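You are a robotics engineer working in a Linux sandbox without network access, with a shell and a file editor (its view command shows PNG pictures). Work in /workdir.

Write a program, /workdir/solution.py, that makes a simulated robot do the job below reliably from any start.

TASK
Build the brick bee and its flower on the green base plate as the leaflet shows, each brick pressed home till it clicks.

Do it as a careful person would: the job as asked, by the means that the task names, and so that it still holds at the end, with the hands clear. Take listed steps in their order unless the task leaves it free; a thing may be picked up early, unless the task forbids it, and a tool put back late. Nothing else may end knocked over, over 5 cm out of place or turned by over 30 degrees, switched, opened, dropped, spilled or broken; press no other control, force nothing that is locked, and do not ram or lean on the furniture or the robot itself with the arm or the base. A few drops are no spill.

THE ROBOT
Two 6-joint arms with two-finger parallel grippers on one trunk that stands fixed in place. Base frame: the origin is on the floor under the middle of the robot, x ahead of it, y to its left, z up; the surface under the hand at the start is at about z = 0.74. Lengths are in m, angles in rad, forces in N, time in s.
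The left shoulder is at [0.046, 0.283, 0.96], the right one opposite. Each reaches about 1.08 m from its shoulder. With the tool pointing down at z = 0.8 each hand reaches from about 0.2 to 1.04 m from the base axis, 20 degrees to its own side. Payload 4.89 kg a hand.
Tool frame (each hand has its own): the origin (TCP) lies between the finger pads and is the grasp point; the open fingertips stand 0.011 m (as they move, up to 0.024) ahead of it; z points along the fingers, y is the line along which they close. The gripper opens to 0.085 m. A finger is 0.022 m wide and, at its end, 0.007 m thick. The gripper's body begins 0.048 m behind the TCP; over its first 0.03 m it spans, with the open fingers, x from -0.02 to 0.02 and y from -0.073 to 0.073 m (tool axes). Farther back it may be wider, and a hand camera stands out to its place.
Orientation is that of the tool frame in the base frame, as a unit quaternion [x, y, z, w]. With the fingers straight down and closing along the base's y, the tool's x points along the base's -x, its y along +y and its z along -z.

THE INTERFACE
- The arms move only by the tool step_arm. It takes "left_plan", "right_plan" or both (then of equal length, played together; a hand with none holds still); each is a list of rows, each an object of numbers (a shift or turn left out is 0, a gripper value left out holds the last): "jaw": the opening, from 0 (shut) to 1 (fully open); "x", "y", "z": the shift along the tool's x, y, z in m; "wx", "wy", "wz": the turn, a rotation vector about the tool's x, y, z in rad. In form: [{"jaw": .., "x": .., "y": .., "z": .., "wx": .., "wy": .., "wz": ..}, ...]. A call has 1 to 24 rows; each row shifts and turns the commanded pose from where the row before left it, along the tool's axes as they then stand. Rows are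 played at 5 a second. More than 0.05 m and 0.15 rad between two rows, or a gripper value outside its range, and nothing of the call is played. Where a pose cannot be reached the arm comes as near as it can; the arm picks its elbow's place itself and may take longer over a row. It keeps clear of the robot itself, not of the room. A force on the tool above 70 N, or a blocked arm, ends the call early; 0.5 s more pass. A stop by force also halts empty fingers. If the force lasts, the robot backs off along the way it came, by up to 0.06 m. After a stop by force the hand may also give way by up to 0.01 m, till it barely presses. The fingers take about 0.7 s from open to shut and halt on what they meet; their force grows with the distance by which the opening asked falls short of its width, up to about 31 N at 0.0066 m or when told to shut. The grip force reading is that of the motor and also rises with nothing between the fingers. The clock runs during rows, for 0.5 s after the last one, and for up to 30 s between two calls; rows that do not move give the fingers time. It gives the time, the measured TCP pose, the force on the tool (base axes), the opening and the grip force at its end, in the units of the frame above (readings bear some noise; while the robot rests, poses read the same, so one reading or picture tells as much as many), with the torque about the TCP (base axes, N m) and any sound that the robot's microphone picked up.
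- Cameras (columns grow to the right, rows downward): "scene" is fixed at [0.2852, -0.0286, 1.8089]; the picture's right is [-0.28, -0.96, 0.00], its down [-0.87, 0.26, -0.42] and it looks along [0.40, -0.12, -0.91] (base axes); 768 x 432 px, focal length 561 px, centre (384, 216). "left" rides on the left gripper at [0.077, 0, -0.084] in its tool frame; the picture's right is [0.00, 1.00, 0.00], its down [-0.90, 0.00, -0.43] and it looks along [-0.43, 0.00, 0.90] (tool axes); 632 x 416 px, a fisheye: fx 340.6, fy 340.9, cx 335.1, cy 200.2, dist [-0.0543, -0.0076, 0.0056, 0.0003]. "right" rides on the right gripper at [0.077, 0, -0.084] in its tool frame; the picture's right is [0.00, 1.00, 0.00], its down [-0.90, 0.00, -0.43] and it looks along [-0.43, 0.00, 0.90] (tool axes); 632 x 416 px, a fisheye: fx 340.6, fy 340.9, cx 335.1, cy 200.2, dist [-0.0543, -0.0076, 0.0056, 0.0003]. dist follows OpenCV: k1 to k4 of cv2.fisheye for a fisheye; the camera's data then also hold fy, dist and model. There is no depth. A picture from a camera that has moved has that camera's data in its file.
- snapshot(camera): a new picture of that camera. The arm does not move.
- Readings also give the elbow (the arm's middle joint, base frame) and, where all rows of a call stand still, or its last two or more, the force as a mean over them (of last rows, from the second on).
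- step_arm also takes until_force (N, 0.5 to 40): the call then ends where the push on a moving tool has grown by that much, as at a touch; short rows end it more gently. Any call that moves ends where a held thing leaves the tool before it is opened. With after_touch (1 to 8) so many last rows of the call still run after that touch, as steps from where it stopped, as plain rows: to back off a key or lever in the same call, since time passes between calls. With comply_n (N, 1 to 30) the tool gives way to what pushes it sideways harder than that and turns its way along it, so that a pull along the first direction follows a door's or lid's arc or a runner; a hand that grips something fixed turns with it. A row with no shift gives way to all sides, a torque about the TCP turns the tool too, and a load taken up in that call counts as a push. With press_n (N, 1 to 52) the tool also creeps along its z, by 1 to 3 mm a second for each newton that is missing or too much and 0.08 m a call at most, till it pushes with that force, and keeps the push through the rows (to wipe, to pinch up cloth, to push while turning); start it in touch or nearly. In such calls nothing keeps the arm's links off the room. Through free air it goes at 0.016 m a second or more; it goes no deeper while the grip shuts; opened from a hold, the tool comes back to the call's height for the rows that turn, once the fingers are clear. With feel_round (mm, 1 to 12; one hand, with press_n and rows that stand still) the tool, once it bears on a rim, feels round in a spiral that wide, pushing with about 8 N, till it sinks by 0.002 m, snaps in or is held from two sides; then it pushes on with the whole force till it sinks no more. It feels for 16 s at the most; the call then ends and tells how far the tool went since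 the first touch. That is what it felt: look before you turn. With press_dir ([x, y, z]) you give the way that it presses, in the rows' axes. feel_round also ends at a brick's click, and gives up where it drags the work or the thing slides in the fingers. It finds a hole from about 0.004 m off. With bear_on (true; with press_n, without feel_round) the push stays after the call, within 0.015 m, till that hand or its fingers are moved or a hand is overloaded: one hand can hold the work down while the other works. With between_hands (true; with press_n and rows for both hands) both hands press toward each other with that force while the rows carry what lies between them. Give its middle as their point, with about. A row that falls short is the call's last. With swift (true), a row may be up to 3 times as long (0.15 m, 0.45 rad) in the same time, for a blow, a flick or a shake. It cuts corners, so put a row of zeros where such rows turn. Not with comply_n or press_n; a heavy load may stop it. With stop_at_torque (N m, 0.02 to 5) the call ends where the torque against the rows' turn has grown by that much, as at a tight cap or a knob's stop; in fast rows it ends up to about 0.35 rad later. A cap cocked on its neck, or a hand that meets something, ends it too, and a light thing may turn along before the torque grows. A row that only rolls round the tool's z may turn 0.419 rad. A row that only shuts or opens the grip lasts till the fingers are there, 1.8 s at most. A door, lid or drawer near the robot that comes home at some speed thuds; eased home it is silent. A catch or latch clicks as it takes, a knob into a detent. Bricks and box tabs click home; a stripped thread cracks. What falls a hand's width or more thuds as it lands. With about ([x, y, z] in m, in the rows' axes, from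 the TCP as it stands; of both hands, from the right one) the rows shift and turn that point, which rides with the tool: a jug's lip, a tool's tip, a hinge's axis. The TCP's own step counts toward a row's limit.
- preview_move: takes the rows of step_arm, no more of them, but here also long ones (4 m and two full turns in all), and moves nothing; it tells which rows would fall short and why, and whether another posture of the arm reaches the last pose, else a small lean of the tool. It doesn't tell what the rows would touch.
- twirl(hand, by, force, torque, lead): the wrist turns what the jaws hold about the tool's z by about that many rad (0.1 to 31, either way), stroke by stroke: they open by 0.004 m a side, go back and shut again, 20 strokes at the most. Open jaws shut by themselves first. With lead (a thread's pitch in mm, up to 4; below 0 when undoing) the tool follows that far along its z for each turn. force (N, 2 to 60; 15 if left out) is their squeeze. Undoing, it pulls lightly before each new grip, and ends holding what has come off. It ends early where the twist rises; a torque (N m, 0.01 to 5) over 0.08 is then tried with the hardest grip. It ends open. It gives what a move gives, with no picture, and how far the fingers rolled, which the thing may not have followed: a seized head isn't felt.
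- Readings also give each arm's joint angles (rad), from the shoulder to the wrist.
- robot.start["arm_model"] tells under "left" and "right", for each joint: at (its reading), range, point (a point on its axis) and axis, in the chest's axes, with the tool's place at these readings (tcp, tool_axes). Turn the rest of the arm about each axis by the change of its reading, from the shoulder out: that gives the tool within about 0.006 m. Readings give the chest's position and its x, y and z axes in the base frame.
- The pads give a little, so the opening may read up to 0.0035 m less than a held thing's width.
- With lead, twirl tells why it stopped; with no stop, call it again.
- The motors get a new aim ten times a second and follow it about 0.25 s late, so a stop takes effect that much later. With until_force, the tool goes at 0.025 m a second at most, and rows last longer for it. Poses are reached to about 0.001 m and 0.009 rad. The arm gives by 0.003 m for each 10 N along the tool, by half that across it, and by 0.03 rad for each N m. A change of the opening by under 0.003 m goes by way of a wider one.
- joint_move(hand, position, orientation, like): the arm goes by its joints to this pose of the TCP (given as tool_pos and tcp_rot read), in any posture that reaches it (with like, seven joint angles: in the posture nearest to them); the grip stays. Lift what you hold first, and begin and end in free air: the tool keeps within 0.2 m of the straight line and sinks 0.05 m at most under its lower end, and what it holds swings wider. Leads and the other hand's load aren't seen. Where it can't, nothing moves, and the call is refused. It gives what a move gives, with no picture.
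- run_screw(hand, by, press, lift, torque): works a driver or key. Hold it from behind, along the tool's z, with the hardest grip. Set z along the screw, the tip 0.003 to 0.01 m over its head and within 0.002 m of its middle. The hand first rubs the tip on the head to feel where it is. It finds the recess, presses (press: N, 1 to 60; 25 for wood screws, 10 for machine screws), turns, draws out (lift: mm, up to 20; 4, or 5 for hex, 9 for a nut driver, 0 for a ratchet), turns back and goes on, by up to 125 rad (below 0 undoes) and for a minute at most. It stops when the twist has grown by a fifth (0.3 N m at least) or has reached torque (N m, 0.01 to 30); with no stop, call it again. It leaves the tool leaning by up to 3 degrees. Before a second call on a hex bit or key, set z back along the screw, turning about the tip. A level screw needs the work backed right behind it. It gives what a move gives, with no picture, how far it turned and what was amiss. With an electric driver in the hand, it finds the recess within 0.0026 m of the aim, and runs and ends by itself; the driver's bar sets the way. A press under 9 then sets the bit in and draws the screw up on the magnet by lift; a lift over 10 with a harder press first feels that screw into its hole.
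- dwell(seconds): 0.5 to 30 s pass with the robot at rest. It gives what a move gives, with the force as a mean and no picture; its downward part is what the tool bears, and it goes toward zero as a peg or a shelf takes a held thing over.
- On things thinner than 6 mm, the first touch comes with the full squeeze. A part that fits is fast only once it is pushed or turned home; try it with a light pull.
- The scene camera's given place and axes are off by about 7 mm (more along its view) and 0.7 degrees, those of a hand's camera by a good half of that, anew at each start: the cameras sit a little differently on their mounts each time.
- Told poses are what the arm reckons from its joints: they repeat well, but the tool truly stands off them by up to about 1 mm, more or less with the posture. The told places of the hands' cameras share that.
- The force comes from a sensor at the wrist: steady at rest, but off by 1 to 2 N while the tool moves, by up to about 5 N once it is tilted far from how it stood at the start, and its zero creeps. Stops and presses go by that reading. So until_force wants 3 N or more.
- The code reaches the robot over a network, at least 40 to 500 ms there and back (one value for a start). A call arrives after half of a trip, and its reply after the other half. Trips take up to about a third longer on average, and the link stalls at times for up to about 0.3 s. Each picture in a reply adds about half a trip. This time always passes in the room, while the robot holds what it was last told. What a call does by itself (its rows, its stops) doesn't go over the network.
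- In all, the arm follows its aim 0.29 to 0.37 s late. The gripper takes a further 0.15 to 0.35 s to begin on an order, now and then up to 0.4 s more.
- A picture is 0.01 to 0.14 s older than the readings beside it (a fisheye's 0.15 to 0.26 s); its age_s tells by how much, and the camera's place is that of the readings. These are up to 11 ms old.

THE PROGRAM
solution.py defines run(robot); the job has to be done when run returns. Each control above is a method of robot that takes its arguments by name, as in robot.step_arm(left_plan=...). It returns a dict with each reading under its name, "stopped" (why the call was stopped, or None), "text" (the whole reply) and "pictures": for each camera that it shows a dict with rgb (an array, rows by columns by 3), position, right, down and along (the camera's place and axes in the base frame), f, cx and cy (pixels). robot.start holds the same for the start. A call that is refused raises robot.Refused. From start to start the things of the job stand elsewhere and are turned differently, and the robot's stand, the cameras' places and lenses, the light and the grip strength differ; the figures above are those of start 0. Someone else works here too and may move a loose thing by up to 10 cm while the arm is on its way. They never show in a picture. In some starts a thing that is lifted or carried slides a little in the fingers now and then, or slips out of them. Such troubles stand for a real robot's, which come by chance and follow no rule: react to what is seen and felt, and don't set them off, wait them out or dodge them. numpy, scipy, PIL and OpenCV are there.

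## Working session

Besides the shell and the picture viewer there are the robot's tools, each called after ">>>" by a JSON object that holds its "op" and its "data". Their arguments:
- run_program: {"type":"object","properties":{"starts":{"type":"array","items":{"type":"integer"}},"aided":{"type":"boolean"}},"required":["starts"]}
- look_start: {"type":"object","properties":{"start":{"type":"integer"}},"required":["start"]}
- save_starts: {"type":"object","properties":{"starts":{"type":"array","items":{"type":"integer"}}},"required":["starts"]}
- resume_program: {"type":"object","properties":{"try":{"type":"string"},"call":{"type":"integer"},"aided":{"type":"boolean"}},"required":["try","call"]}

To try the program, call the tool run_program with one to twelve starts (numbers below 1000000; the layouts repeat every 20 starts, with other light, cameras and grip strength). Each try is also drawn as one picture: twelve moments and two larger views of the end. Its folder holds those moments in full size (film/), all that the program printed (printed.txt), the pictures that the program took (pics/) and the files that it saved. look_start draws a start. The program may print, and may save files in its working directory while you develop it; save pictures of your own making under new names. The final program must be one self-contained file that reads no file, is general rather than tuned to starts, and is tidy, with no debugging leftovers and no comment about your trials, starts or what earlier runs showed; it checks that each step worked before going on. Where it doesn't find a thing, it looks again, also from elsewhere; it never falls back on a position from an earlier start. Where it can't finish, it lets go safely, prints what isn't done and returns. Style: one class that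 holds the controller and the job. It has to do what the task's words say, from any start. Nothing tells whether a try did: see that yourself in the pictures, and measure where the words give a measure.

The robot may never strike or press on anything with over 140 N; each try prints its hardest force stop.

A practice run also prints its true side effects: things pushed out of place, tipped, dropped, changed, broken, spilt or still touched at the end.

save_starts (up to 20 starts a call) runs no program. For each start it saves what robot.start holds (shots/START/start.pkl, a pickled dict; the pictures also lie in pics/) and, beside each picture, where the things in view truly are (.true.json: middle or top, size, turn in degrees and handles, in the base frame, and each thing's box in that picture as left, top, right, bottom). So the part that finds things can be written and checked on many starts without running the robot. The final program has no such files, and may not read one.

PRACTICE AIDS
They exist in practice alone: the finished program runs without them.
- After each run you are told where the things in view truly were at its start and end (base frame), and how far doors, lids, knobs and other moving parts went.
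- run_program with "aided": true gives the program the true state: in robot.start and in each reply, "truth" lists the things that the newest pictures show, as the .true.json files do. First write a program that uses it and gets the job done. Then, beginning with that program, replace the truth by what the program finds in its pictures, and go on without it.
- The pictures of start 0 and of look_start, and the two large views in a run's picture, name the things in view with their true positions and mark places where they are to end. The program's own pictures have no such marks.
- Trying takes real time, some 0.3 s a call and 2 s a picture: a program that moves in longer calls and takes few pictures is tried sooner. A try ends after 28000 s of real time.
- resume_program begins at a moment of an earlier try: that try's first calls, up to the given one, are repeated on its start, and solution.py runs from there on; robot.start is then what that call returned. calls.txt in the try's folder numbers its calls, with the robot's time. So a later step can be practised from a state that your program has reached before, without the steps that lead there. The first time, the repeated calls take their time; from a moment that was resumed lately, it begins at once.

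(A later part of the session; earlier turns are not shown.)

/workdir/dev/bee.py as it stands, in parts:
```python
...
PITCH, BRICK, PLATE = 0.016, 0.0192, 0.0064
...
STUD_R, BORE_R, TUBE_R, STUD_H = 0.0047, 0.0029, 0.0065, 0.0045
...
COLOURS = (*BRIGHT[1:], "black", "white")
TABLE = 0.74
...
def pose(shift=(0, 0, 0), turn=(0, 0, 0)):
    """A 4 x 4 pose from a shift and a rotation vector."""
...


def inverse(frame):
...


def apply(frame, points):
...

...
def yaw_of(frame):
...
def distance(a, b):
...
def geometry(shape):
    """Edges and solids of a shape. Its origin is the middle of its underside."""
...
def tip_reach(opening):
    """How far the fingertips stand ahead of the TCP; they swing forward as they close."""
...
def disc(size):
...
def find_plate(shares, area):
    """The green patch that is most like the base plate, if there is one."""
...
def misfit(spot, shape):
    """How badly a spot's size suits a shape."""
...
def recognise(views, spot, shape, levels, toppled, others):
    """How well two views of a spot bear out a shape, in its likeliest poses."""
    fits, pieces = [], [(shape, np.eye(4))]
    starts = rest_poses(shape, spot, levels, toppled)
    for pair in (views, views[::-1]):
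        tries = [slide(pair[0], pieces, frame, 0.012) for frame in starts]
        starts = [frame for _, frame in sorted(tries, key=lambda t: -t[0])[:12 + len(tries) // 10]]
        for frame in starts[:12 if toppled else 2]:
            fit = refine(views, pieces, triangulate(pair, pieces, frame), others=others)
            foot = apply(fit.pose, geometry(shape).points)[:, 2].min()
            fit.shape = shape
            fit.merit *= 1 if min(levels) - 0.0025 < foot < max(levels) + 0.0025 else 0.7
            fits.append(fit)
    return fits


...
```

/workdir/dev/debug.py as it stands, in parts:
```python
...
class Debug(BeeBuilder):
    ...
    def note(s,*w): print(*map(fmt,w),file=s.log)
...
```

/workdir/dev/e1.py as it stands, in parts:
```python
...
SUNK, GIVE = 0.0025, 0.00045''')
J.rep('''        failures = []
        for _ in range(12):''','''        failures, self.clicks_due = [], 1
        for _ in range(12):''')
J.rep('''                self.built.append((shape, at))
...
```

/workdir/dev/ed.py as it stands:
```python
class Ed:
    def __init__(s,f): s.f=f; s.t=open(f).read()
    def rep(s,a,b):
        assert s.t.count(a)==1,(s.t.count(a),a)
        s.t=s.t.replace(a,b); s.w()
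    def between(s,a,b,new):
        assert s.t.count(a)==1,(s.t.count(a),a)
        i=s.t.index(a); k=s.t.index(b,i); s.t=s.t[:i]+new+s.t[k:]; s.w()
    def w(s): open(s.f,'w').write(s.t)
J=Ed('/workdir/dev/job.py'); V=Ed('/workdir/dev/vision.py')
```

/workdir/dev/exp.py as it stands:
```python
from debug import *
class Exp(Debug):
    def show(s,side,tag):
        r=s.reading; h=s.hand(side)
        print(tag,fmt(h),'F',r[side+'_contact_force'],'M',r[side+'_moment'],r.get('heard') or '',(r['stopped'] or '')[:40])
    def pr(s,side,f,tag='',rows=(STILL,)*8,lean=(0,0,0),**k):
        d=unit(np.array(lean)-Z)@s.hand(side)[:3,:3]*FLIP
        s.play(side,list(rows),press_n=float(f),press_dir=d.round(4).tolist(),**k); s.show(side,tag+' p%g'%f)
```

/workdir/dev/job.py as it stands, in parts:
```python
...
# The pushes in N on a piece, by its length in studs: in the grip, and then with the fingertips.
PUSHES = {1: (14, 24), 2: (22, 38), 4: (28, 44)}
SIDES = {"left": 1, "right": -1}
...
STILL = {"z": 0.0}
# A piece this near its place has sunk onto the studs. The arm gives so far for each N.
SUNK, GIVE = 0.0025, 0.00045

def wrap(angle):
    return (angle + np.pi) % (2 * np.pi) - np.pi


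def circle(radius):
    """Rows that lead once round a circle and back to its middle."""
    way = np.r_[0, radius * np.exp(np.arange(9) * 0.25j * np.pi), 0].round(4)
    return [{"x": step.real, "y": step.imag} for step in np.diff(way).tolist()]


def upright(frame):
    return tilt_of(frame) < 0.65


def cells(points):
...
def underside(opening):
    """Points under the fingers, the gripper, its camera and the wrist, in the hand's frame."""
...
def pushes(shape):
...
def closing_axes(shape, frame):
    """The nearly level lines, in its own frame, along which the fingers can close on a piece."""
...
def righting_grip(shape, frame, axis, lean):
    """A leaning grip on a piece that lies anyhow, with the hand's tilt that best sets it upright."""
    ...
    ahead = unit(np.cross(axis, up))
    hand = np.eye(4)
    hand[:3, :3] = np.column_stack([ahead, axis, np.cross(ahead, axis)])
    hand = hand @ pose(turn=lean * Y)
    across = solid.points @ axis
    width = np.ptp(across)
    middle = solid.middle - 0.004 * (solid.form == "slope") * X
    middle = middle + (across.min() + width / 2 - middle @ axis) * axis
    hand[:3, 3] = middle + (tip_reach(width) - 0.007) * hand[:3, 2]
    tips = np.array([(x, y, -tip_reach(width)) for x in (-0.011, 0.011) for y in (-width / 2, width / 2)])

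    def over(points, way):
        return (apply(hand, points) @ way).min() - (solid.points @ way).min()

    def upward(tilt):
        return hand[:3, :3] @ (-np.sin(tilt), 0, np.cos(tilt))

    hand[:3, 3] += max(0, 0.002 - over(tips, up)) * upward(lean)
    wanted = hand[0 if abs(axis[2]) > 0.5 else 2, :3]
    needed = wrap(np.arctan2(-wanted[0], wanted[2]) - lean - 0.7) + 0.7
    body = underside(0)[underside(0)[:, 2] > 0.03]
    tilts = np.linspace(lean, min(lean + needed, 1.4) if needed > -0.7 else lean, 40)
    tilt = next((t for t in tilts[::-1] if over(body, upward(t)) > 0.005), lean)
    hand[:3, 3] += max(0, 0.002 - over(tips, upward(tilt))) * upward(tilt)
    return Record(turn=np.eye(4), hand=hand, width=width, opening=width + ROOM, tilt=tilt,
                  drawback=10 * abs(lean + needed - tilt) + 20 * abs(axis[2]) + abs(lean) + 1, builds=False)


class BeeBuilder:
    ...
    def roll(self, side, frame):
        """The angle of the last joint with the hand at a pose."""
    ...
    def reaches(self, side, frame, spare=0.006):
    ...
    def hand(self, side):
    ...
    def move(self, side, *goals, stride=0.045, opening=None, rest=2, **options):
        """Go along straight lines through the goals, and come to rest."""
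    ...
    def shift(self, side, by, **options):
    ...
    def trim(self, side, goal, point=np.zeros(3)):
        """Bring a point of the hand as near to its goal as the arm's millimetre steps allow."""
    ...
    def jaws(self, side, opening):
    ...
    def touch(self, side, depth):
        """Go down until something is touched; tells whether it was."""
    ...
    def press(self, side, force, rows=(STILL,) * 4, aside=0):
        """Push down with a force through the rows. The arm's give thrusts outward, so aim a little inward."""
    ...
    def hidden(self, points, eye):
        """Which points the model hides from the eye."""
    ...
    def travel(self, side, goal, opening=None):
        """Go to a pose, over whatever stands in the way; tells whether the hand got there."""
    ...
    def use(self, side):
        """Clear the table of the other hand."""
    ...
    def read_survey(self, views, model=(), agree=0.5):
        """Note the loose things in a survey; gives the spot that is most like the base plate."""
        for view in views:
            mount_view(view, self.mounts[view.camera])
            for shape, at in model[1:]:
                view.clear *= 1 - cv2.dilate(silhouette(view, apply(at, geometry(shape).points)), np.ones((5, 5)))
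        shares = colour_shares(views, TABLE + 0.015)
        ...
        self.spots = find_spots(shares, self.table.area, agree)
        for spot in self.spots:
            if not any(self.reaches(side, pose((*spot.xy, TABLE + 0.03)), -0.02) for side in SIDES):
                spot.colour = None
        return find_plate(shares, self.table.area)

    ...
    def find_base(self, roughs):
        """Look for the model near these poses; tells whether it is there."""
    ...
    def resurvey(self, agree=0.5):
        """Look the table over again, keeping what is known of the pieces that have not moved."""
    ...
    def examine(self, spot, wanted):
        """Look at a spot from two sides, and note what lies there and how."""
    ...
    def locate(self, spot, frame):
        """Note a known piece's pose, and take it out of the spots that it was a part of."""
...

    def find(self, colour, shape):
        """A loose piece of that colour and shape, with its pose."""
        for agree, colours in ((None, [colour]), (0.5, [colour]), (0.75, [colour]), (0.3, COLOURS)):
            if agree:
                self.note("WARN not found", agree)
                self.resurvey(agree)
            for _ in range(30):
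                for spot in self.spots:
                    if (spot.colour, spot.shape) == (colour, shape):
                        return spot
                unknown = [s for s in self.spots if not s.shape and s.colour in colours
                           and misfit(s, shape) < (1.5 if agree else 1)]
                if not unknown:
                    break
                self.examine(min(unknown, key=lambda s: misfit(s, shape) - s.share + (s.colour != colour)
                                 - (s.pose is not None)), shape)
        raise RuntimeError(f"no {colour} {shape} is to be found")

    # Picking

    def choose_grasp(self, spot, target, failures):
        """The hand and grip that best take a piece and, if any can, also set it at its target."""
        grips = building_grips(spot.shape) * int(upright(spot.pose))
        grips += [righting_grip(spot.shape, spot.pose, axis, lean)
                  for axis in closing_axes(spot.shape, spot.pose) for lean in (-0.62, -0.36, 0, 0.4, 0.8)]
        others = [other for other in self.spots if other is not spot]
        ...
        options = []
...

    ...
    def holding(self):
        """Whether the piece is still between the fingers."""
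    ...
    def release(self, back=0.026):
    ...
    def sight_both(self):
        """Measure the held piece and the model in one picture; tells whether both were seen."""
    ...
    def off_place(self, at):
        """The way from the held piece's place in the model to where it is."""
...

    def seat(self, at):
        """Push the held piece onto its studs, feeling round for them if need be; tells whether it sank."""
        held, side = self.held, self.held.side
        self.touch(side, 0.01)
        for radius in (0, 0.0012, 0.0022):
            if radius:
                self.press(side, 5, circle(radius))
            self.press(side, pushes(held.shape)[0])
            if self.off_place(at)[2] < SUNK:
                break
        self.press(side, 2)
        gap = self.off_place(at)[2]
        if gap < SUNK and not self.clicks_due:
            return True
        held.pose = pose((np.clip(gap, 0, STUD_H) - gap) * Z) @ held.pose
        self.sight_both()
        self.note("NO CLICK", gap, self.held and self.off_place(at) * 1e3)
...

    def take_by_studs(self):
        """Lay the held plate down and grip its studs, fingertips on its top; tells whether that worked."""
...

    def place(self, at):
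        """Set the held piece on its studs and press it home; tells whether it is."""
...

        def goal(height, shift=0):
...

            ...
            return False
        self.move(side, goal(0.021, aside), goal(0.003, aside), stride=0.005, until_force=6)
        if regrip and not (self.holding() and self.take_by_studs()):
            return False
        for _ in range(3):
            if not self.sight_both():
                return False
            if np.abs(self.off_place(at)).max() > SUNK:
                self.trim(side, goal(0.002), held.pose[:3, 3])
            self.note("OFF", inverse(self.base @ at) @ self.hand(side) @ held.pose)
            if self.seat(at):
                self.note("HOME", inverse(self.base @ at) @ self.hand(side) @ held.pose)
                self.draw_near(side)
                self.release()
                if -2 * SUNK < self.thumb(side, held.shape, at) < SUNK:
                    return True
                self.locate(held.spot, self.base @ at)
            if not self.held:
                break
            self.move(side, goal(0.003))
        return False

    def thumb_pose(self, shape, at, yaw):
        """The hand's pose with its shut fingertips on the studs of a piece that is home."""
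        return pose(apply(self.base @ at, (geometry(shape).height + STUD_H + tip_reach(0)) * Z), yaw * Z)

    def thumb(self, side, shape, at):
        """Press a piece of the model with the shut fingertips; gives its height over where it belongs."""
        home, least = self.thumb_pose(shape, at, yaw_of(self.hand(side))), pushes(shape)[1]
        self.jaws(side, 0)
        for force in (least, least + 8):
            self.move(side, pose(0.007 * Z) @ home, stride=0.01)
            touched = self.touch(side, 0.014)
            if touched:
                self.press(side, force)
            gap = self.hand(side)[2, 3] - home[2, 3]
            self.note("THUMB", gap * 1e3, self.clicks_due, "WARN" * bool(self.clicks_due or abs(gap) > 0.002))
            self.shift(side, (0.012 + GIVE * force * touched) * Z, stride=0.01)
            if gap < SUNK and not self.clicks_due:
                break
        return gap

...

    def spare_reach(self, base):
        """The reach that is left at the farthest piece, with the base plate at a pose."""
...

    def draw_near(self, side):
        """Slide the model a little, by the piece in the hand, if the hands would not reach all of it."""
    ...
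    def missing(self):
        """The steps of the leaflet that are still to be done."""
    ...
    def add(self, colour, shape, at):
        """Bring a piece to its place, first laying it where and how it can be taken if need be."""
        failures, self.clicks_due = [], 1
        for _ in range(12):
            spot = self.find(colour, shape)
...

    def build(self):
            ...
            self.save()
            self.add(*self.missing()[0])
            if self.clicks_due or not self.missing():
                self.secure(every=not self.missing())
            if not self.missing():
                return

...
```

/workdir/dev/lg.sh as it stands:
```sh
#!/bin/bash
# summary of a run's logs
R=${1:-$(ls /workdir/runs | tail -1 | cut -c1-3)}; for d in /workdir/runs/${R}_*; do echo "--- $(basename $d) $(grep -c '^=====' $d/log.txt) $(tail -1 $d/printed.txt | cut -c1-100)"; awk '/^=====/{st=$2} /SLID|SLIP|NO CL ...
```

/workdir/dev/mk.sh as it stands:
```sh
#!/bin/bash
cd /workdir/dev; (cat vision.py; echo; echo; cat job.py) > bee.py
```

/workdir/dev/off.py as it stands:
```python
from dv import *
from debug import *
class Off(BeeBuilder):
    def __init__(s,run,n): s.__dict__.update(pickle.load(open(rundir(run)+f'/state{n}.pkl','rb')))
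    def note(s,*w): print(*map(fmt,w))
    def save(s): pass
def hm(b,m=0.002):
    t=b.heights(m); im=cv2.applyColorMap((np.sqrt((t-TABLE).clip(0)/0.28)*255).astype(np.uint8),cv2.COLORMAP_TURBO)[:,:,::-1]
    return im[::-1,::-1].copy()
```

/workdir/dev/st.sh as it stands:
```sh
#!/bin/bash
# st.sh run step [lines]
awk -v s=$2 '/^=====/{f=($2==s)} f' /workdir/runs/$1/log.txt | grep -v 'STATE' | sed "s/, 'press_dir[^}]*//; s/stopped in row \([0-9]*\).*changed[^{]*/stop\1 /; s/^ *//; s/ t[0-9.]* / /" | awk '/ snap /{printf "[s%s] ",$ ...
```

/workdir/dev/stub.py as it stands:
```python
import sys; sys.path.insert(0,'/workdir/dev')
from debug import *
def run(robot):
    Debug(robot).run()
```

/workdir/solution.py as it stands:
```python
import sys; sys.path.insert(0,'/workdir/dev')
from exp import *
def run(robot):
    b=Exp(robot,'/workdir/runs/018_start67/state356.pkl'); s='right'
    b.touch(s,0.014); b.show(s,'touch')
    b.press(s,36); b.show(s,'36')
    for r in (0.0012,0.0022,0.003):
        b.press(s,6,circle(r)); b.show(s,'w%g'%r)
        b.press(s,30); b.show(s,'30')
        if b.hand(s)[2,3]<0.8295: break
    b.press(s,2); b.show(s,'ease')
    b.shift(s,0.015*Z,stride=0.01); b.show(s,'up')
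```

```bash
cd /workdir/dev; cat > e5.py <<'E'
from ed import *
J.rep('PUSHES = {1: (14, 24), 2: (22, 38), 4: (28, 44)}','PUSHES = {1: (15, 24), 2: (23, 36), 4: (30, 46)}')
J.between('# A piece this near its place','\n\n\ndef wrap','''# A piece that is felt less than this above its place has sunk onto the studs.
SUNK = 0.0011''')
J.between('def circle(','def upright(','''def circle(radius, axes=("x", "y")):
    """Rows that lead once round a circle and back to its middle."""
    way = np.r_[0, radius * np.exp(np.arange(9) * 0.25j * np.pi), 0].round(4) if radius else np.zeros(5)
    return [dict(zip(axes, (step.real, step.imag))) for step in np.diff(way).tolist()]


''')
J.between('    def seat(','    def take_by_studs(','''    def seat(self, at):
        """Push the held piece onto its studs, feeling round for them if need be; tells whether it sank."""
        side = self.held.side
        self.touch(side, 0.01)
        mark = max(SUNK, min(self.off_place(at)[2], STUD_H) - 0.0027)
        for radius in (0, 0.0014, 0.0024):
            if radius:
                self.press(side, 5, circle(radius))
            self.press(side, pushes(self.held.shape)[0])
            sunk = self.off_place(at)[2] < (mark if self.clicks_due else STUD_H)
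            if sunk:
                break
        self.press(side, 2)
        return sunk

''')
J.between('''        self.move(side, goal(0.021, aside)''','    def spare_reach(','''        self.move(side, goal(0.021, aside), goal(0.003, aside), stride=0.005, until_force=6)
        if not self.holding() or self.off_place(at)[2] > 0.011 or regrip and not self.take_by_studs():
            return False
        for _ in range(3):
            if not self.sight_both():
                return False
            self.trim(side, goal(0.002), held.pose[:3, 3])
            self.note("OFF", inverse(self.base @ at) @ self.hand(side) @ held.pose)
            if self.seat(at):
                break
            self.note("WARN not sunk")
            self.move(side, goal(0.003))
        else:
            return False
        self.note("HOME", inverse(self.base @ at) @ self.hand(side) @ held.pose)
        if not self.clicks_due:
            self.draw_near(side)
        self.release()
        gap = self.thumb(side, held.shape, at) if self.clicks_due else 0
        if -STUD_H < gap < SUNK:
            return True
        self.locate(held.spot, self.base @ at)
        return False

    def thumb_pose(self, shape, at, yaw):
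        """The hand's pose with its shut fingertips on the studs of a piece that is home."""
        solid = geometry(shape)
        point = 0.003 * (solid.form == "slope") * X + (solid.height + STUD_H + tip_reach(0)) * Z
        return pose(apply(self.base @ at, point), yaw * Z)

    def thumb(self, side, shape, at):
        """Feel a piece with the shut fingertips, press it if need be, and give its height over its place."""
        home = self.thumb_pose(shape, at, yaw_of(self.hand(side)))
        aside = 0.08 * (geometry(shape).form == "slope") * (self.base @ at)[:3, 0]
        self.jaws(side, 0)
        self.move(side, pose(0.007 * Z) @ home, stride=0.01)
        touched = self.touch(side, 0.014)
        gap = self.hand(side)[2, 3] - home[2, 3]
        self.note("FELT", gap * 1e3, self.clicks_due)
        for radius in (0, 0.0016, 0.0024, 0.003):
            if not touched or gap > 2 * STUD_H or gap < SUNK and not self.clicks_due:
                break
            if gap > SUNK and radius:
                self.press(side, 6, circle(radius))
            self.press(side, pushes(shape)[1], circle(10 * radius, ("wx", "wy")), aside)
            gap = self.hand(side)[2, 3] - home[2, 3]
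            self.note("THUMB", gap * 1e3, self.clicks_due, "WARN" * bool(self.clicks_due or gap > SUNK))
            self.press(side, 2, aside=aside)
        self.shift(side, 0.015 * Z, stride=0.01)
        return gap

    def secure(self, every):
        """Thumb the pieces that lie open from above: every one, or till no click is missing."""
        if not self.find_base([self.base]):
            self.resurvey()
        for shape, at in self.built[:0:-1]:
            homes = [self.thumb_pose(shape, at, yaw_of(self.base @ at) + turn) for turn in (0, np.pi)]
            ways = [(10 * distance(self.hand(side), home) + abs(self.roll(side, home)), side, home)
                    for side, home in product(SIDES, homes) if self.reaches(side, home)
                    and not self.hidden(apply(home, underside(0) + 0.003 * Z), apply(home, 10 * Z)).any()]
            if ways and (every or self.clicks_due):
                _, side, home = min(ways, key=lambda way: way[0])
                self.note("secure", shape, "WARN" * (not every))
                self.use(side)
                self.travel(side, pose(0.012 * Z) @ home, 0.004)
                if self.thumb(side, shape, at) < -STUD_H:
                    self.built = [piece for piece in self.built if piece[1] is not at]
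                    self.clicks_due = max(0, self.clicks_due - 1)

''')
J.rep('''        failures, self.clicks_due = [], 1
''','''        failures = []
        self.clicks_due += 1
''')
J.rep('''            self.add(*self.missing()[0])
            if self.clicks_due or not self.missing():''','''            due = self.clicks_due
            self.add(*self.missing()[0])
            if self.clicks_due > due or not self.missing():''')
J.rep('''        if not self.missing():
            print("The bee''','''        if not self.missing():
            print("Not done: a piece has not clicked home." if self.clicks_due else "The bee''')
J.between('    def find(self','    # Picking','''    def find(self, colour, shape):
        """A loose piece of that colour and shape, with its pose. One that lies on the model comes first."""
        def rank(spot):
            doubt = 0 if spot.shape else 1 + misfit(spot, shape) - spot.share + (spot.colour != colour)
            return doubt - 3 * (np.abs(apply(inverse(self.base), np.r_[spot.xy, 0])[:2])
                                < geometry("base plate").half + 0.01).all()

        for agree, colours in ((None, [colour]), (0.5, [colour]), (0.75, [colour]), (0.3, COLOURS)):
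            if agree:
                self.note("WARN not found", agree)
                self.resurvey(agree)
            for _ in range(30):
                spots = [s for s in self.spots if (s.colour, s.shape) == (colour, shape) or
                         not s.shape and s.colour in colours and misfit(s, shape) < (1.5 if agree else 1)]
                if not spots:
                    break
                spot = min(spots, key=rank)
                if spot.shape:
                    return spot
                self.examine(spot, shape)
        raise RuntimeError(f"no {colour} {shape} is to be found")

''')
E
python3 e5.py; ./mk.sh; python3 -c 'import bee'; cd ..; g() { dev/st.sh $1 $2 1,900 | sed 's/\[s[0-9]*\] #/#/' | grep -v '^#' | cut -c1-165; }; g 018_start67 2 | head -4;  g 018_start67 5 | grep -v junk | head -14; g 018_start56 17 | grep -v -E 'base q|TROUBLE' | head -50
```

```text
===== 2 black 2x4 brick
[s32] examine black [46.00 42.00] -> black 2x2 brick 0.6954 285.6 <646.28 -138.61 749.34 | 0.2 -0.8 7.9> tilt 1
[s34] examine black [44.93 43.14] -> black 2x2 brick 0.7415 294.3 <674.78 238.37 748.23 | 0.2 -0.6 25.9> tilt 1
[s36] examine black [58.00 24.00] -> black 2x4 brick 0.5534 227.8 <464.47 29.99 777.24 | -0.3 74.6 -176.2> tilt 75
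===== 5 black 2x8 plate
[s72] examine black [137.90 36.25] -> None 2x8 plate 0.2977 204.6 <888.83 273.24 735.84 | -25.4 -106.8 -110.4> tilt 110
[s74] examine black [206.28 21.14] -> white 2x8 plate 0.7133 822.2 <503.83 261.23 757.67 | -0.3 61.3 84.9> tilt 61
[s76] examine black [76.00 20.00] -> white 2x8 plate 0.7545 896.2 <517.27 62.35 733.03 | -0.4 61.4 93.8> tilt 61
[s78] examine black [58.45 17.34] -> white 2x8 plate 0.6405 716.6 <507.99 -271.49 750.00 | -0.3 61.9 78.2> tilt 62
[s80] examine black [54.00 22.00] -> white 2x8 plate 0.7791 908 <522.64 -15.68 723.35 | -0.3 62.3 85.5> tilt 62
[s82] examine black [104.17 20.61] -> white 2x8 plate 0.7661 896.1 <504.85 298.20 756.39 | -0.3 62.0 79.0> tilt 62
[s84] examine black [104.00 16.00] -> white 2x8 plate 0.7291 855.7 <506.55 185.03 752.73 | -0.2 61.4 105.2> tilt 61
WARN not found 0.5
[s98] base q 0.6837 <-0.78 -0.40 0.47 | 0.2 -0.2 -0.2>
[s100] examine black [128.11 42.25] -> black 2x8 plate 0.7127 819.1 <934.91 233.93 744.87 | 0.2 4.4 23.1> tilt 4
[s101] pick left True [0, 11, 0] tilt 0 0 q 0.7691 moved <-0.60 -0.33 -0.34 | 0.0 0.5 -0.1>
[s102] held q 0.7673 <-0.18 0.28 -0.18 | 0.1 -0.1 0.8> free 0.7729 <-0.19 0.36 -0.22 | 0.7 -0.2 0.8> 
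[s103] held q 0.7012 <-0.18 -0.25 -0.78 | -0.0 0.0 -0.5> free 0.717 <-0.48 -0.23 -1.20 | -0.1 0.3 -0.6> 
===== 17 yellow 2x2 plate
[s164] pick left True [0, 0, 0] tilt 0 2.5 q 0.6626 moved <0.38 0.28 -0.08 | 0.1 -0.1 -0.0>
[s165] held q 0.6551 <0.60 0.13 -0.06 | -0.0 0.0 -0.1> free 0.6542 <1.22 -0.01 -0.89 | -0.3 -0.3 -0.1> 
SLIPPED <557.40 102.90 854.40 | 0.3 0.1 -63.4>
[s181] examine yellow [34.53 34.53] -> yellow 2x2 plate 0.7917 255.6 <541.96 125.17 759.46 | -90.2 -155.3 -104.0> tilt 180
[s182] pick right False [0, 0, 0] tilt 1.245 14.32 q 0.725 moved <-0.22 0.11 -0.14 | 0.2 -0.1 -0.5>
[s183] held q 0.7155 <-0.62 -2.90 -0.69 | -0.1 -0.1 1.2> free 0.7257 <-0.55 -3.46 -0.66 | 0.2 -1.2 1.3> 
set down 1.245 <520.01 99.33 772.39 | -64.8 -29.7 114.6>
[s199] examine yellow [34.68 34.31] -> yellow 2x2 plate 0.7913 243.9 <539.22 57.96 759.15 | 154.5 91.4 -51.5> tilt 180
[s200] pick right False [0, 0, 0] tilt 1.245 14.4 q 0.6697 moved <-0.03 0.45 -0.06 | -0.1 0.0 -0.2>
[s201] held q 0.6757 <0.29 2.22 -0.49 | 0.0 -0.1 -1.1> free 0.6735 <0.36 3.05 -0.28 | -0.3 -1.1 -0.9> 
set down 1.245 <519.68 71.15 771.94 | -64.8 -29.7 114.6>
[s217] examine yellow [34.20 34.20] -> yellow 2x2 plate 0.7925 243.7 <539.20 29.64 759.14 | -118.1 135.6 147.8> tilt 180
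[s218] pick right False [0, 0, 0] tilt 1.245 14.41 q 0.6437 moved <0.05 -0.40 0.04 | 0.1 -0.0 -0.2>
[s219] held q 0.7006 <0.46 2.00 -0.34 | 0.1 0.0 -0.0> free 0.6819 <0.41 3.17 0.07 | 0.0 0.1 -0.4> 
set down 1.245 <520.13 56.76 770.74 | -64.8 -29.7 114.6>
[s235] examine yellow [34.30 34.04] -> yellow 2x2 plate 0.7823 239.9 <538.37 15.62 759.73 | -34.2 -176.3 133.3> tilt 180
[s236] pick right False [0, 0, 0] tilt 1.245 14.34 q 0.6526 moved <0.11 0.35 -0.06 | 0.2 -0.1 0.0>
[s237] held q 0.6946 <2.25 -0.47 -0.46 | 0.0 -0.1 0.2> free 0.6997 <3.36 -0.54 -0.11 | 0.3 -0.0 0.5> 
set down 1.245 <519.94 57.10 771.59 | -64.8 -29.7 114.6>
[s253] examine yellow [34.20 33.30] -> yellow 2x2 plate 0.766 233.7 <539.59 14.66 759.66 | 160.7 -80.8 -78.1> tilt 180
[s254] pick right False [0, 0, 0] tilt 1.245 14.38 q 0.6638 moved <-0.15 -0.10 -0.11 | -0.4 -0.0 0.2>
[s255] held q 0.7175 <0.94 -0.37 -0.26 | -0.0 0.0 -0.2> free 0.7269 <1.99 -0.35 0.07 | -0.4 0.3 0.2> 
set down 1.245 <520.01 56.65 770.82 | -64.8 -29.7 114.6>
[s271] examine yellow [34.31 34.31] -> yellow 2x2 plate 0.7722 236.1 <538.60 16.04 759.37 | -89.2 156.0 -145.6> tilt 180
[s272] pick right False [0, 0, 0] tilt 1.245 14.44 q 0.671 moved <-0.32 -0.25 -0.05 | -0.0 -0.5 -0.1>
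[s273] held q 0.6694 <2.47 0.08 -0.56 | -0.0 0.0 -0.6> free 0.6611 <3.48 0.12 -0.33 | -0.4 0.8 -1.0> 
set down 1.245 <519.52 56.71 771.76 | -64.8 -29.7 114.6>
[s289] examine yellow [34.31 33.94] -> yellow 2x2 plate 0.7624 232.4 <538.45 15.56 759.63 | -93.5 -153.4 92.9> tilt 180
[s290] pick right False [0, 0, 0] tilt 1.245 14.36 q 0.6518 moved <-0.16 0.19 -0.07 | -0.0 0.1 0.2>
[s291] held q 0.6747 <1.58 -0.22 -0.33 | 0.0 0.0 -0.0> free 0.6664 <3.62 -0.09 0.20 | -0.1 0.9 -0.6> 
set down 1.245 <519.68 57.09 770.31 | -64.8 -29.7 114.6>
[s307] examine yellow [33.30 32.41] -> yellow 2x2 plate 0.6979 254.1 <521.67 51.74 748.60 | 0.5 -0.5 24.8> tilt 1
[s308] pick right True [0, 0, 0] tilt 0 0 q 0.648 moved <0.16 -0.02 -0.05 | -0.1 0.0 -0.1>
[s309] held q 0.5518 <3.12 0.85 0.27 | -0.0 0.0 0.7> free 0.5758 <2.63 0.43 1.09 | -2.5 -0.1 -0.4> 
[s310] held q 0.4726 <-0.82 -0.23 -0.05 | -0.0 -0.0 0.2> free 0.4974 <-1.09 -0.55 0.31 | -1.8 -0.1 -0.7> 
model q 0.5699 <0.16 0.88 0.18 | -0.0 0.0 0.0>
[s311] held q 0.4688 <-1.65 0.01 -0.08 | 0.0 -0.0 -0.8> free 0.4728 <-1.86 0.08 0.13 | 0.4 0.3 -0.7> 
model q 0.6061 <-0.05 -0.08 0.25 | -0.0 0.0 -0.5>
OFF <-0.29 -0.19 6.48 | -0.2 -0.1 -0.3>
HOME <-0.37 0.01 -0.52 | -0.2 0.0 -0.3>
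THUMB -1.628 0 
```

```bash
cd /workdir/dev; cat > e6.py <<'E'
from ed import *
V.rep('''            fit.merit *= 1 if min(levels) - 0.0025 < foot < max(levels) + 0.0025 else 0.7
''','''            if not min(levels) - 0.0025 < foot < max(levels) + 0.0025:
                fit.merit, fit.quality = 0.7 * fit.merit, 0.75 * fit.quality
''')
J.between('''        for spot in self.spots:
            if not any(self.reaches(side, pose((*spot.xy, TABLE + 0.03))''','        return find_plate(','''        inner = cv2.erode(self.table.area.astype(np.uint8), disc(0.056 * min(agree, 0.5)))
        for spot in self.spots:
            near = any(self.reaches(side, pose((*spot.xy, TABLE + 0.03)), -0.02) for side in SIDES)
            if not (near and inner[tuple(cells(spot.xy))]):
                spot.colour = None
''')
J.rep('''    hand[:3, 3] = middle + (tip_reach''','''    if lean < 0 and solid.height == PLATE and up[2] < -0.7:
        middle = middle - 0.009 * ahead
    hand[:3, 3] = middle + (tip_reach''')
J.rep('if over(body, upward(t)) > 0.005)','if over(body, upward(t)) > 0.002)')
J.rep('(-0.62, -0.36, 0, 0.4, 0.8)','(-0.7, -0.55, -0.36, 0, 0.4, 0.8)')
J.rep('for _ in range(12):','for _ in range(16):')
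E
python3 e6.py; ./mk.sh; grep -A1 TROUBLE ../runs/018_start56/log.txt | grep STATE; python3 - <<'E'
from off import *
b=Off((18,56),0) if 0 else None
import glob,re
for shape,turn in (('2x2 plate',np.pi*Y),('2x6 plate',np.pi*Y),('2x2 brick',np.pi*Y),('2x2 brick',np.pi/2*Y),('2x4 brick',np.pi*Y),('2x4 brick',np.pi/2*X),('2x4 brick',np.pi/2*Y),('1x1 round brick',np.pi/2*Y),('round brick',np.pi/2*Y),('round brick',np.pi*Y),('sloped brick',np.pi/2*X),('sloped brick',-np.pi/2*Y),('sloped brick',0.75*np.pi*Y),('sloped brick',np.pi*Y)):
    fr=pose(turn=turn)
    gs=sorted([(righting_grip(shape,fr,a,l),l,a) for a in closing_axes(shape,fr) for l in (-0.7,-0.55,-0.36,0,.4,.8)],key=lambda g:g[0].drawback)
    g,l,a=gs[0]; end=pose(turn=g.tilt*Y)@inverse(g.hand)
    print(shape,turn,'lean',l,a,'tilt %.2f'%g.tilt,'db %.1f'%g.drawback,'up in piece',end[2,:3])
E
```

```text
STATE 96 cpu 55.04
STATE 196 cpu 77.52
STATE 681 cpu 135.1
STATE 728 cpu 144.6
STATE 776 cpu 154.1
STATE 825 cpu 163.2
STATE 873 cpu 174.1
STATE 923 cpu 184.7
STATE 971 cpu 195.2
STATE 1020 cpu 204.6
2x2 plate [0.   3.14 0.  ] lean -0.7 [1. 0. 0.] tilt 1.29 db 13.2 up in piece [ 0.   -0.91  0.41]
2x6 plate [0.   3.14 0.  ] lean -0.7 [0. 1. 0.] tilt 1.40 db 12.1 up in piece [0.86 0.   0.5 ]
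2x2 brick [0.   3.14 0.  ] lean -0.7 [1. 0. 0.] tilt 1.29 db 13.2 up in piece [ 0.   -0.91  0.41]
2x2 brick [0.   1.57 0.  ] lean -0.36 [-0. -1. -0.] tilt 1.21 db 1.4 up in piece [-0.  0.  1.]
2x4 brick [0.   3.14 0.  ] lean -0.7 [0. 1. 0.] tilt 1.40 db 12.1 up in piece [0.86 0.   0.5 ]
2x4 brick [1.57 0.   0.  ] lean -0.36 [-1. -0. -0.] tilt 1.21 db 1.4 up in piece [0. 0. 1.]
2x4 brick [0.   1.57 0.  ] lean -0.36 [-0. -1. -0.] tilt 1.21 db 1.4 up in piece [-0.  0.  1.]
1x1 round brick [0.   1.57 0.  ] lean -0.36 [ 0. -1.  0.] tilt 1.21 db 1.4 up in piece [-0. -0.  1.]
round brick [0.   1.57 0.  ] lean -0.36 [ 0. -1.  0.] tilt 1.21 db 1.4 up in piece [-0. -0.  1.]
round brick [0.   3.14 0.  ] lean -0.7 [ 1. -0.  0.] tilt 1.29 db 13.2 up in piece [-0.   -0.91  0.41]
sloped brick [1.57 0.   0.  ] lean -0.36 [0. 0. 1.] tilt 1.21 db 21.4 up in piece [1. 0. 0.]
sloped brick [-0.   -1.57 -0.  ] lean -0.36 [0. 1. 0.] tilt 1.21 db 1.4 up in piece [0. 0. 1.]
sloped brick [0.   2.36 0.  ] lean -0.7 [-0. -1. -0.] tilt 1.24 db 5.9 up in piece [-0.41  0.    0.91]
sloped brick [0.   3.14 0.  ] lean -0.7 [-0. -1. -0.] tilt 1.35 db 12.7 up in piece [-0.89  0.    0.46]
```

```bash
cd /workdir; cp dev/stub.py solution.py
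```

```text
(no output)
```

>>> {"op": "run_program", "data": {"starts": [76,81,87,68,50,62]}}

```text
start 76: the program ran to its end; ended at 1278 s after 589 calls; force stops 0; side effects: none; picture: runs/021_start76/film.png
truly, at the start (base frame, m): green base plate middle [0.629, -0.111, 0.754], turned -89.0 degrees; black two-by-four brick middle [0.654, -0.479, 0.761], turned 131.0 degrees; black two-by-four brick middle [0.758, 0.099, 0.761], turned 7.0 degrees; light green round brick middle [0.437, -0.124, 0.752], turned 153.0 degrees; pink round brick middle [0.544, -0.228, 0.761], turned -74.0 degrees; black two-by-eight building plate middle [0.726, 0.217, 0.754], turned 118.0 degrees; yellow two-by-two brick middle [0.722, -0.133, 0.761], turned 125.0 degrees; black two-by-two brick middle [0.492, -0.484, 0.761], turned -171.0 degrees; yellow two-by-two brick middle [0.529, 0.234, 0.761], turned -71.0 degrees; brown two-by-two brick middle [0.767, -0.216, 0.761], turned -164.0 degrees; yellow two-by-two sloped brick middle [0.576, -0.508, 0.761], turned 39.0 degrees; black two-by-two brick middle [0.478, 0.144, 0.761], turned -43.0 degrees; yellow two-by-two brick middle [0.544, -0.1, 0.761], turned -86.0 degrees; brown two-by-two brick middle [0.688, 0.376, 0.752], turned -133.0 degrees; white two-by-six building plate middle [0.703, -0.373, 0.754], turned 139.0 degrees; white two-by-six building plate middle [0.54, 0.317, 0.753], turned -96.0 degrees
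truly, at the end (base frame, m): green base plate middle [0.616, -0.099, 0.754], turned -89.0 degrees; black two-by-four brick middle [0.616, -0.115, 0.767], turned -179.0 degrees; black two-by-four brick middle [0.615, -0.051, 0.767], turned 1.0 degrees; light green round brick middle [0.585, -0.164, 0.767], turned 91.0 degrees; pink round brick middle [0.585, -0.164, 0.786], turned -179.0 degrees; black two-by-eight building plate middle [0.616, -0.083, 0.78], turned 91.0 degrees; yellow two-by-two brick middle [0.615, -0.035, 0.793], turned 1.0 degrees; black two-by-two brick middle [0.615, -0.067, 0.793], turned 91.0 degrees; yellow two-by-two brick middle [0.616, -0.099, 0.812], turned -89.0 degrees; brown two-by-two brick middle [0.616, -0.131, 0.812], turned 91.0 degrees; yellow two-by-two sloped brick middle [0.615, -0.035, 0.812], turned 91.0 degrees; yellow two-by-two brick middle [0.616, -0.099, 0.793], turned -179.0 degrees; brown two-by-two brick middle [0.616, -0.131, 0.793], turned 91.0 degrees; white two-by-six building plate middle [0.616, -0.099, 0.825], turned -179.0 degrees; white two-by-six building plate middle [0.615, -0.067, 0.825], turned -179.0 degrees; black two-by-two building plate middle [0.615, -0.067, 0.831], turned -89.0 degrees
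The bee and its flower are built.

start 81: the program ran to its end; ended at 1125 s after 650 calls; force stops 0; side effects: none; picture: runs/021_start81/film.png
truly, at the start (base frame, m): green base plate middle [0.851, 0.139, 0.754], turned -16.0 degrees; black two-by-four brick middle [0.868, -0.284, 0.761], turned 116.0 degrees; black two-by-four brick middle [0.683, 0.206, 0.761], turned -135.0 degrees; light green round brick middle [0.588, -0.267, 0.752], turned -164.0 degrees; pink round brick middle [0.89, -0.056, 0.761], turned -91.0 degrees; black two-by-eight building plate middle [0.805, 0.348, 0.754], turned -17.0 degrees; yellow two-by-two brick middle [0.784, -0.242, 0.761], turned 32.0 degrees; black two-by-two brick middle [0.697, -0.346, 0.761], turned -172.0 degrees; yellow two-by-two brick middle [0.593, 0.134, 0.757], turned -140.0 degrees; brown two-by-two brick middle [0.679, 0.031, 0.761], turned -71.0 degrees; yellow two-by-two sloped brick middle [0.667, -0.297, 0.761], turned 178.0 degrees; black two-by-two brick middle [0.795, 0.458, 0.761], turned 42.0 degrees; yellow two-by-two brick middle [0.724, 0.468, 0.758], turned -88.0 degrees; brown two-by-two brick middle [0.764, 0.249, 0.761], turned 133.0 degrees; white two-by-six building plate middle [0.65, -0.128, 0.754], turned -172.0 degrees; white two-by-six building plate middle [0.627, 0.454, 0.754], turned 179.0 degrees
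truly, at the end (base frame, m): green base plate middle [0.83, 0.141, 0.754], turned -17.0 degrees; black two-by-four brick middle [0.845, 0.137, 0.767], turned -107.0 degrees; black two-by-four brick middle [0.784, 0.155, 0.767], turned -107.0 degrees; light green round brick middle [0.882, 0.092, 0.767], turned 163.0 degrees; pink round brick middle [0.882, 0.092, 0.786], turned -107.0 degrees; black two-by-eight building plate middle [0.814, 0.146, 0.78], turned -17.0 degrees; yellow two-by-two brick middle [0.768, 0.16, 0.793], turned -17.0 degrees; black two-by-two brick middle [0.799, 0.15, 0.793], turned -107.0 degrees; yellow two-by-two brick middle [0.829, 0.141, 0.812], turned 163.0 degrees; brown two-by-two brick middle [0.86, 0.132, 0.793], turned -107.0 degrees; yellow two-by-two sloped brick middle [0.768, 0.16, 0.812], turned 163.0 degrees; black two-by-two brick middle [0.799, 0.15, 0.812], turned -17.0 degrees; yellow two-by-two brick middle [0.829, 0.141, 0.793], turned -17.0 degrees; brown two-by-two brick middle [0.86, 0.132, 0.812], turned 73.0 degrees; white two-by-six building plate middle [0.799, 0.15, 0.825], turned -107.0 degrees; white two-by-six building plate middle [0.829, 0.141, 0.825], turned -107.0 degrees
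The bee and its flower are built.

start 87: the program ran to its end; ended at 1810 s after 898 calls; force stops 1, the hardest at 70 N; side effects: none; picture: runs/021_start87/film.png
truly, at the start (base frame, m): green base plate middle [0.733, 0.005, 0.754], turned 114.0 degrees; black two-by-four brick middle [0.568, -0.172, 0.761], turned -176.0 degrees; black two-by-four brick middle [0.616, 0.038, 0.761], turned 95.0 degrees; light green round brick middle [0.714, -0.542, 0.752], turned 136.0 degrees; pink round brick middle [0.587, -0.284, 0.761], turned 119.0 degrees; black two-by-eight building plate middle [0.89, 0.275, 0.753], turned -122.0 degrees; yellow two-by-two brick middle [0.851, -0.231, 0.761], turned 76.0 degrees; black two-by-two brick middle [0.646, -0.138, 0.761], turned -83.0 degrees; yellow two-by-two brick middle [0.619, 0.376, 0.756], turned -96.0 degrees; brown two-by-two brick middle [0.537, -0.342, 0.756], turned 71.0 degrees; yellow two-by-two sloped brick middle [0.645, -0.208, 0.761], turned -62.0 degrees; black two-by-two brick middle [0.674, 0.239, 0.761], turned 116.0 degrees; yellow two-by-two brick middle [0.849, 0.057, 0.761], turned 33.0 degrees; brown two-by-two brick middle [0.611, -0.032, 0.761], turned 17.0 degrees; white two-by-six building plate middle [0.628, -0.42, 0.754], turned 83.0 degrees; white two-by-six building plate middle [0.703, 0.312, 0.754], turned -11.0 degrees
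truly, at the end (base frame, m): green base plate middle [0.852, 0.159, 0.754], turned 162.0 degrees; black two-by-four brick middle [0.898, 0.144, 0.767], turned -108.0 degrees; black two-by-four brick middle [0.837, 0.164, 0.767], turned -108.0 degrees; light green round brick middle [0.802, 0.209, 0.767], turned 162.0 degrees; pink round brick middle [0.802, 0.209, 0.786], turned 71.0 degrees; black two-by-eight building plate middle [0.868, 0.154, 0.78], turned 162.0 degrees; yellow two-by-two brick middle [0.913, 0.139, 0.793], turned 72.0 degrees; black two-by-two brick middle [0.883, 0.149, 0.813], turned -108.0 degrees; yellow two-by-two brick middle [0.853, 0.16, 0.812], turned 162.0 degrees; brown two-by-two brick middle [0.718, 0.298, 0.765], turned -93.0 degrees; yellow two-by-two sloped brick middle [0.914, 0.14, 0.812], turned -18.0 degrees; black two-by-two brick middle [0.883, 0.149, 0.793], turned 72.0 degrees; yellow two-by-two brick middle [0.853, 0.159, 0.793], turned -18.0 degrees; brown two-by-two brick middle [0.737, 0.297, 0.765], turned 87.0 degrees; white two-by-six building plate middle [0.883, 0.149, 0.826], turned 72.0 degrees; white two-by-six building plate middle [0.853, 0.16, 0.825], turned 72.0 degrees
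The model is not where it was looked for.
The model is not where it was looked for.
The model is not where it was looked for.
The model is not where it was looked for.
Stopped: no brown sloped brick is to be found
Not done: a brown sloped brick is not on the model.
Not done: a black 1x1 round brick is not on the model.
Not done: a black 1x1 round brick is not on the model.

start 68: the program ran to its end; ended at 2157 s after 1277 calls; force stops 10, the hardest at 102 N; side effects: bee on the floor; bee on the floor; bee on the floor; bee on the floor; bee on the floor; picture: runs/021_start68/film.png
truly, at the start (base frame, m): green base plate middle [0.745, -0.144, 0.754], turned 109.0 degrees; black two-by-four brick middle [0.536, -0.423, 0.761], turned -151.0 degrees; black two-by-four brick middle [0.801, 0.066, 0.761], turned 168.0 degrees; light green round brick middle [0.592, -0.49, 0.761], turned 166.0 degrees; pink round brick middle [0.607, -0.412, 0.761], turned -168.0 degrees; black two-by-eight building plate middle [0.742, 0.265, 0.754], turned -150.0 degrees; yellow two-by-two brick middle [0.676, -0.519, 0.761], turned 28.0 degrees; black two-by-two brick middle [0.659, -0.269, 0.761], turned -68.0 degrees; yellow two-by-two brick middle [0.624, 0.048, 0.761], turned -41.0 degrees; brown two-by-two brick middle [0.512, -0.173, 0.761], turned -81.0 degrees; yellow two-by-two sloped brick middle [0.743, -0.347, 0.761], turned -143.0 degrees; black two-by-two brick middle [0.767, 0.125, 0.761], turned -36.0 degrees; yellow two-by-two brick middle [0.615, 0.15, 0.761], turned -174.0 degrees; brown two-by-two brick middle [0.493, -0.051, 0.756], turned 82.0 degrees; white two-by-six building plate middle [0.597, -0.131, 0.754], turned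 89.0 degrees; white two-by-six building plate middle [0.644, 0.401, 0.745], turned -6.0 degrees
truly, at the end (base frame, m): green base plate middle [0.237, -0.302, 0.048], turned 130.0 degrees; black two-by-four brick middle [0.216, -0.257, 0.048], turned -146.0 degrees; black two-by-four brick middle [0.258, -0.306, 0.048], turned 164.0 degrees; light green round brick middle [0.289, -0.341, 0.079], turned 134.0 degrees; pink round brick middle [0.303, -0.328, 0.077], turned 135.0 degrees; black two-by-eight building plate middle [0.247, -0.273, 0.048], turned 131.0 degrees; yellow two-by-two brick middle [0.282, -0.264, 0.048], turned -50.0 degrees; black two-by-two brick middle [0.261, -0.24, 0.048], turned -19.0 degrees; yellow two-by-two brick middle [0.267, -0.277, 0.048], turned -49.0 degrees; brown two-by-two brick middle [0.288, -0.301, 0.048], turned -145.0 degrees; yellow two-by-two sloped brick middle [0.24, -0.216, 0.048], turned 130.0 degrees; black two-by-two brick middle [0.246, -0.253, 0.048], turned -49.0 degrees; yellow two-by-two brick middle [0.225, -0.228, 0.048], turned 130.0 degrees; brown two-by-two brick middle [0.302, -0.289, 0.048], turned 48.0 degrees; white two-by-six building plate middle [0.292, -0.256, 0.048], turned 56.0 degrees; white two-by-six building plate middle [0.271, -0.232, 0.048], turned -160.0 degrees
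The model is not where it was looked for.
The model is not where it was looked for.
The model is not where it was looked for.
The model is not where it was looked for.
The model is not where it was looked for.
The model is not where it was looked for.
Stopped: no black 2x2 plate is to be found
Not done: a black 2x2 plate is not on the model.
Not done: a yellow 2x2 plate is not on the model.
Not done: a brown sloped brick is not on the model.
Not done: a black 1x1 round brick is not on the model.
Not done: a black 1x1 round brick is not on the model.

start 50: the program ran to its end; ended at 998 s after 581 calls; force stops 0; side effects: none; picture: runs/021_start50/film.png
truly, at the start (base frame, m): green base plate middle [0.679, -0.11, 0.754], turned -89.0 degrees; black two-by-four brick middle [0.578, -0.509, 0.761], turned 38.0 degrees; black two-by-four brick middle [0.803, 0.03, 0.761], turned -179.0 degrees; light green round brick middle [0.748, -0.373, 0.761], turned -39.0 degrees; pink round brick middle [0.501, -0.45, 0.757], turned 102.0 degrees; black two-by-eight building plate middle [0.777, 0.14, 0.754], turned 150.0 degrees; yellow two-by-two brick middle [0.477, -0.217, 0.752], turned -41.0 degrees; black two-by-two brick middle [0.819, -0.2, 0.761], turned 109.0 degrees; yellow two-by-two brick middle [0.524, 0.019, 0.761], turned -89.0 degrees; brown two-by-two brick middle [0.519, -0.299, 0.761], turned -145.0 degrees; yellow two-by-two sloped brick middle [0.611, -0.321, 0.761], turned 14.0 degrees; black two-by-two brick middle [0.581, -0.075, 0.761], turned 169.0 degrees; yellow two-by-two brick middle [0.772, 0.294, 0.761], turned 150.0 degrees; brown two-by-two brick middle [0.737, 0.026, 0.761], turned 165.0 degrees; white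 two-by-six building plate middle [0.723, -0.258, 0.754], turned 92.0 degrees; white two-by-six building plate middle [0.546, 0.288, 0.754], turned 165.0 degrees
truly, at the end (base frame, m): green base plate middle [0.669, -0.105, 0.754], turned -89.0 degrees; black two-by-four brick middle [0.668, -0.057, 0.767], turned 2.0 degrees; black two-by-four brick middle [0.67, -0.121, 0.767], turned -179.0 degrees; light green round brick middle [0.639, -0.17, 0.767], turned -88.0 degrees; pink round brick middle [0.639, -0.17, 0.786], turned 2.0 degrees; black two-by-eight building plate middle [0.669, -0.089, 0.78], turned 91.0 degrees; yellow two-by-two brick middle [0.669, -0.105, 0.812], turned -89.0 degrees; black two-by-two brick middle [0.669, -0.073, 0.812], turned 1.0 degrees; yellow two-by-two brick middle [0.668, -0.041, 0.793], turned -179.0 degrees; brown two-by-two brick middle [0.67, -0.137, 0.793], turned 91.0 degrees; yellow two-by-two sloped brick middle [0.668, -0.041, 0.812], turned 92.0 degrees; black two-by-two brick middle [0.669, -0.073, 0.793], turned 91.0 degrees; yellow two-by-two brick middle [0.669, -0.105, 0.793], turned 91.0 degrees; brown two-by-two brick middle [0.67, -0.137, 0.812], turned 91.0 degrees; white two-by-six building plate middle [0.669, -0.105, 0.825], turned -179.0 degrees; white two-by-six building plate middle [0.669, -0.073, 0.825], turned -179.0 degrees
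The bee and its flower are built.

start 62: the program ran to its end; ended at 1135 s after 634 calls; force stops 0; side effects: none; picture: runs/021_start62/film.png
truly, at the start (base frame, m): green base plate middle [0.629, -0.11, 0.754], turned -89.0 degrees; black two-by-four brick middle [0.464, -0.188, 0.761], turned -87.0 degrees; black two-by-four brick middle [0.768, 0.141, 0.761], turned 176.0 degrees; light green round brick middle [0.738, -0.568, 0.752], turned 79.0 degrees; pink round brick middle [0.515, -0.388, 0.761], turned -110.0 degrees; black two-by-eight building plate middle [0.657, 0.265, 0.754], turned -167.0 degrees; yellow two-by-two brick middle [0.505, -0.102, 0.761], turned -134.0 degrees; black two-by-two brick middle [0.681, -0.487, 0.761], turned -139.0 degrees; yellow two-by-two brick middle [0.497, -0.011, 0.761], turned 27.0 degrees; brown two-by-two brick middle [0.623, -0.395, 0.761], turned -84.0 degrees; yellow two-by-two sloped brick middle [0.724, -0.303, 0.761], turned 77.0 degrees; black two-by-two brick middle [0.67, 0.151, 0.761], turned -23.0 degrees; yellow two-by-two brick middle [0.732, -0.212, 0.761], turned 178.0 degrees; brown two-by-two brick middle [0.751, -0.088, 0.761], turned 162.0 degrees; white two-by-six building plate middle [0.536, -0.274, 0.754], turned -63.0 degrees; white two-by-six building plate middle [0.508, 0.123, 0.754], turned -3.0 degrees
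truly, at the end (base frame, m): green base plate middle [0.621, -0.096, 0.754], turned -89.0 degrees; black two-by-four brick middle [0.621, -0.112, 0.767], turned 1.0 degrees; black two-by-four brick middle [0.62, -0.048, 0.767], turned -179.0 degrees; light green round brick middle [0.59, -0.161, 0.767], turned 1.0 degrees; pink round brick middle [0.59, -0.161, 0.786], turned -179.0 degrees; black two-by-eight building plate middle [0.621, -0.08, 0.78], turned 91.0 degrees; yellow two-by-two brick middle [0.621, -0.096, 0.812], turned 91.0 degrees; black two-by-two brick middle [0.621, -0.064, 0.793], turned 91.0 degrees; yellow two-by-two brick middle [0.621, -0.096, 0.793], turned -89.0 degrees; brown two-by-two brick middle [0.621, -0.128, 0.793], turned -179.0 degrees; yellow two-by-two sloped brick middle [0.62, -0.032, 0.812], turned 91.0 degrees; yellow two-by-two brick middle [0.62, -0.032, 0.793], turned 91.0 degrees; brown two-by-two brick middle [0.621, -0.128, 0.812], turned 91.0 degrees; white two-by-six building plate middle [0.621, -0.096, 0.825], turned 1.0 degrees; white two-by-six building plate middle [0.621, -0.064, 0.825], turned 1.0 degrees; black two-by-two building plate middle [0.621, -0.064, 0.831], turned 91.0 degrees
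The bee and its flower are built.
```

```bash
cd /workdir; dev/lg.sh 021 | grep -v junk | sed 's/held q.*free/held/' | cut -c1-80 | uniq -c | awk '/---/{n=0} n++<19' | cut -c6- | pr -2 -t -w 170
```

```text
 1 --- 021_start50 20 The bee and its flower are built.				      1 --- 021_start76 20 The bee and its flower are built.
 1 11: held 0.6142 <-0.22 0.17 0.17 | -0.3 3.3 -0.3> SLID			      1 7: held 0.4733 <0.33 -0.72 -2.83 | 0.4 -0.4 -0.6> SLID
 1 --- 021_start62 20 The bee and its flower are built.				      1 9: held 0.5636 <0.40 0.24 -3.64 | -0.4 0.3 -0.4> SLID
 1 7: SLIPPED <644.80 22.00 844.50 | 0.9 -0.3 -59.6>				      1 18: held 0.5211 <1.66 0.13 0.42 | 0.2 -5.1 0.2> SLID
 1 7: TROUBLE									      1 --- 021_start81 20 The bee and its flower are built.
 1 18: held 0.5598 <1.56 -0.04 -0.00 | -0.2 -3.6 -0.0> SLID			      1 18: held 0.5302 <0.11 -0.30 -1.07 | 0.2 4.9 -1.2> SLID
 1 --- 021_start68 16 Not done: a black 1x1 round brick is not on the model.	      1 --- 021_start87 18 Not done: a black 1x1 round brick is not on the model.
 1 16: SLIPPED <725.80 -103.90 864.00 | -0.3 -0.2 -72.3>			      1 11: TROUBLE
11 16: TROUBLE									      1 18: held 0.5192 <1.44 0.39 -4.11 | -0.2 4.1 -0.4> SLID
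 1 16: WARN not found 0.5							      2 18: TROUBLE
 1 16: TROUBLE									      1 18: WARN not found 0.5
 1 16: WARN not found 0.5							      1 18: WARN not found 0.75
 1 16: WARN not found 0.75							      1 18: WARN not found 0.3
 1 16: WARN not found 0.3
```

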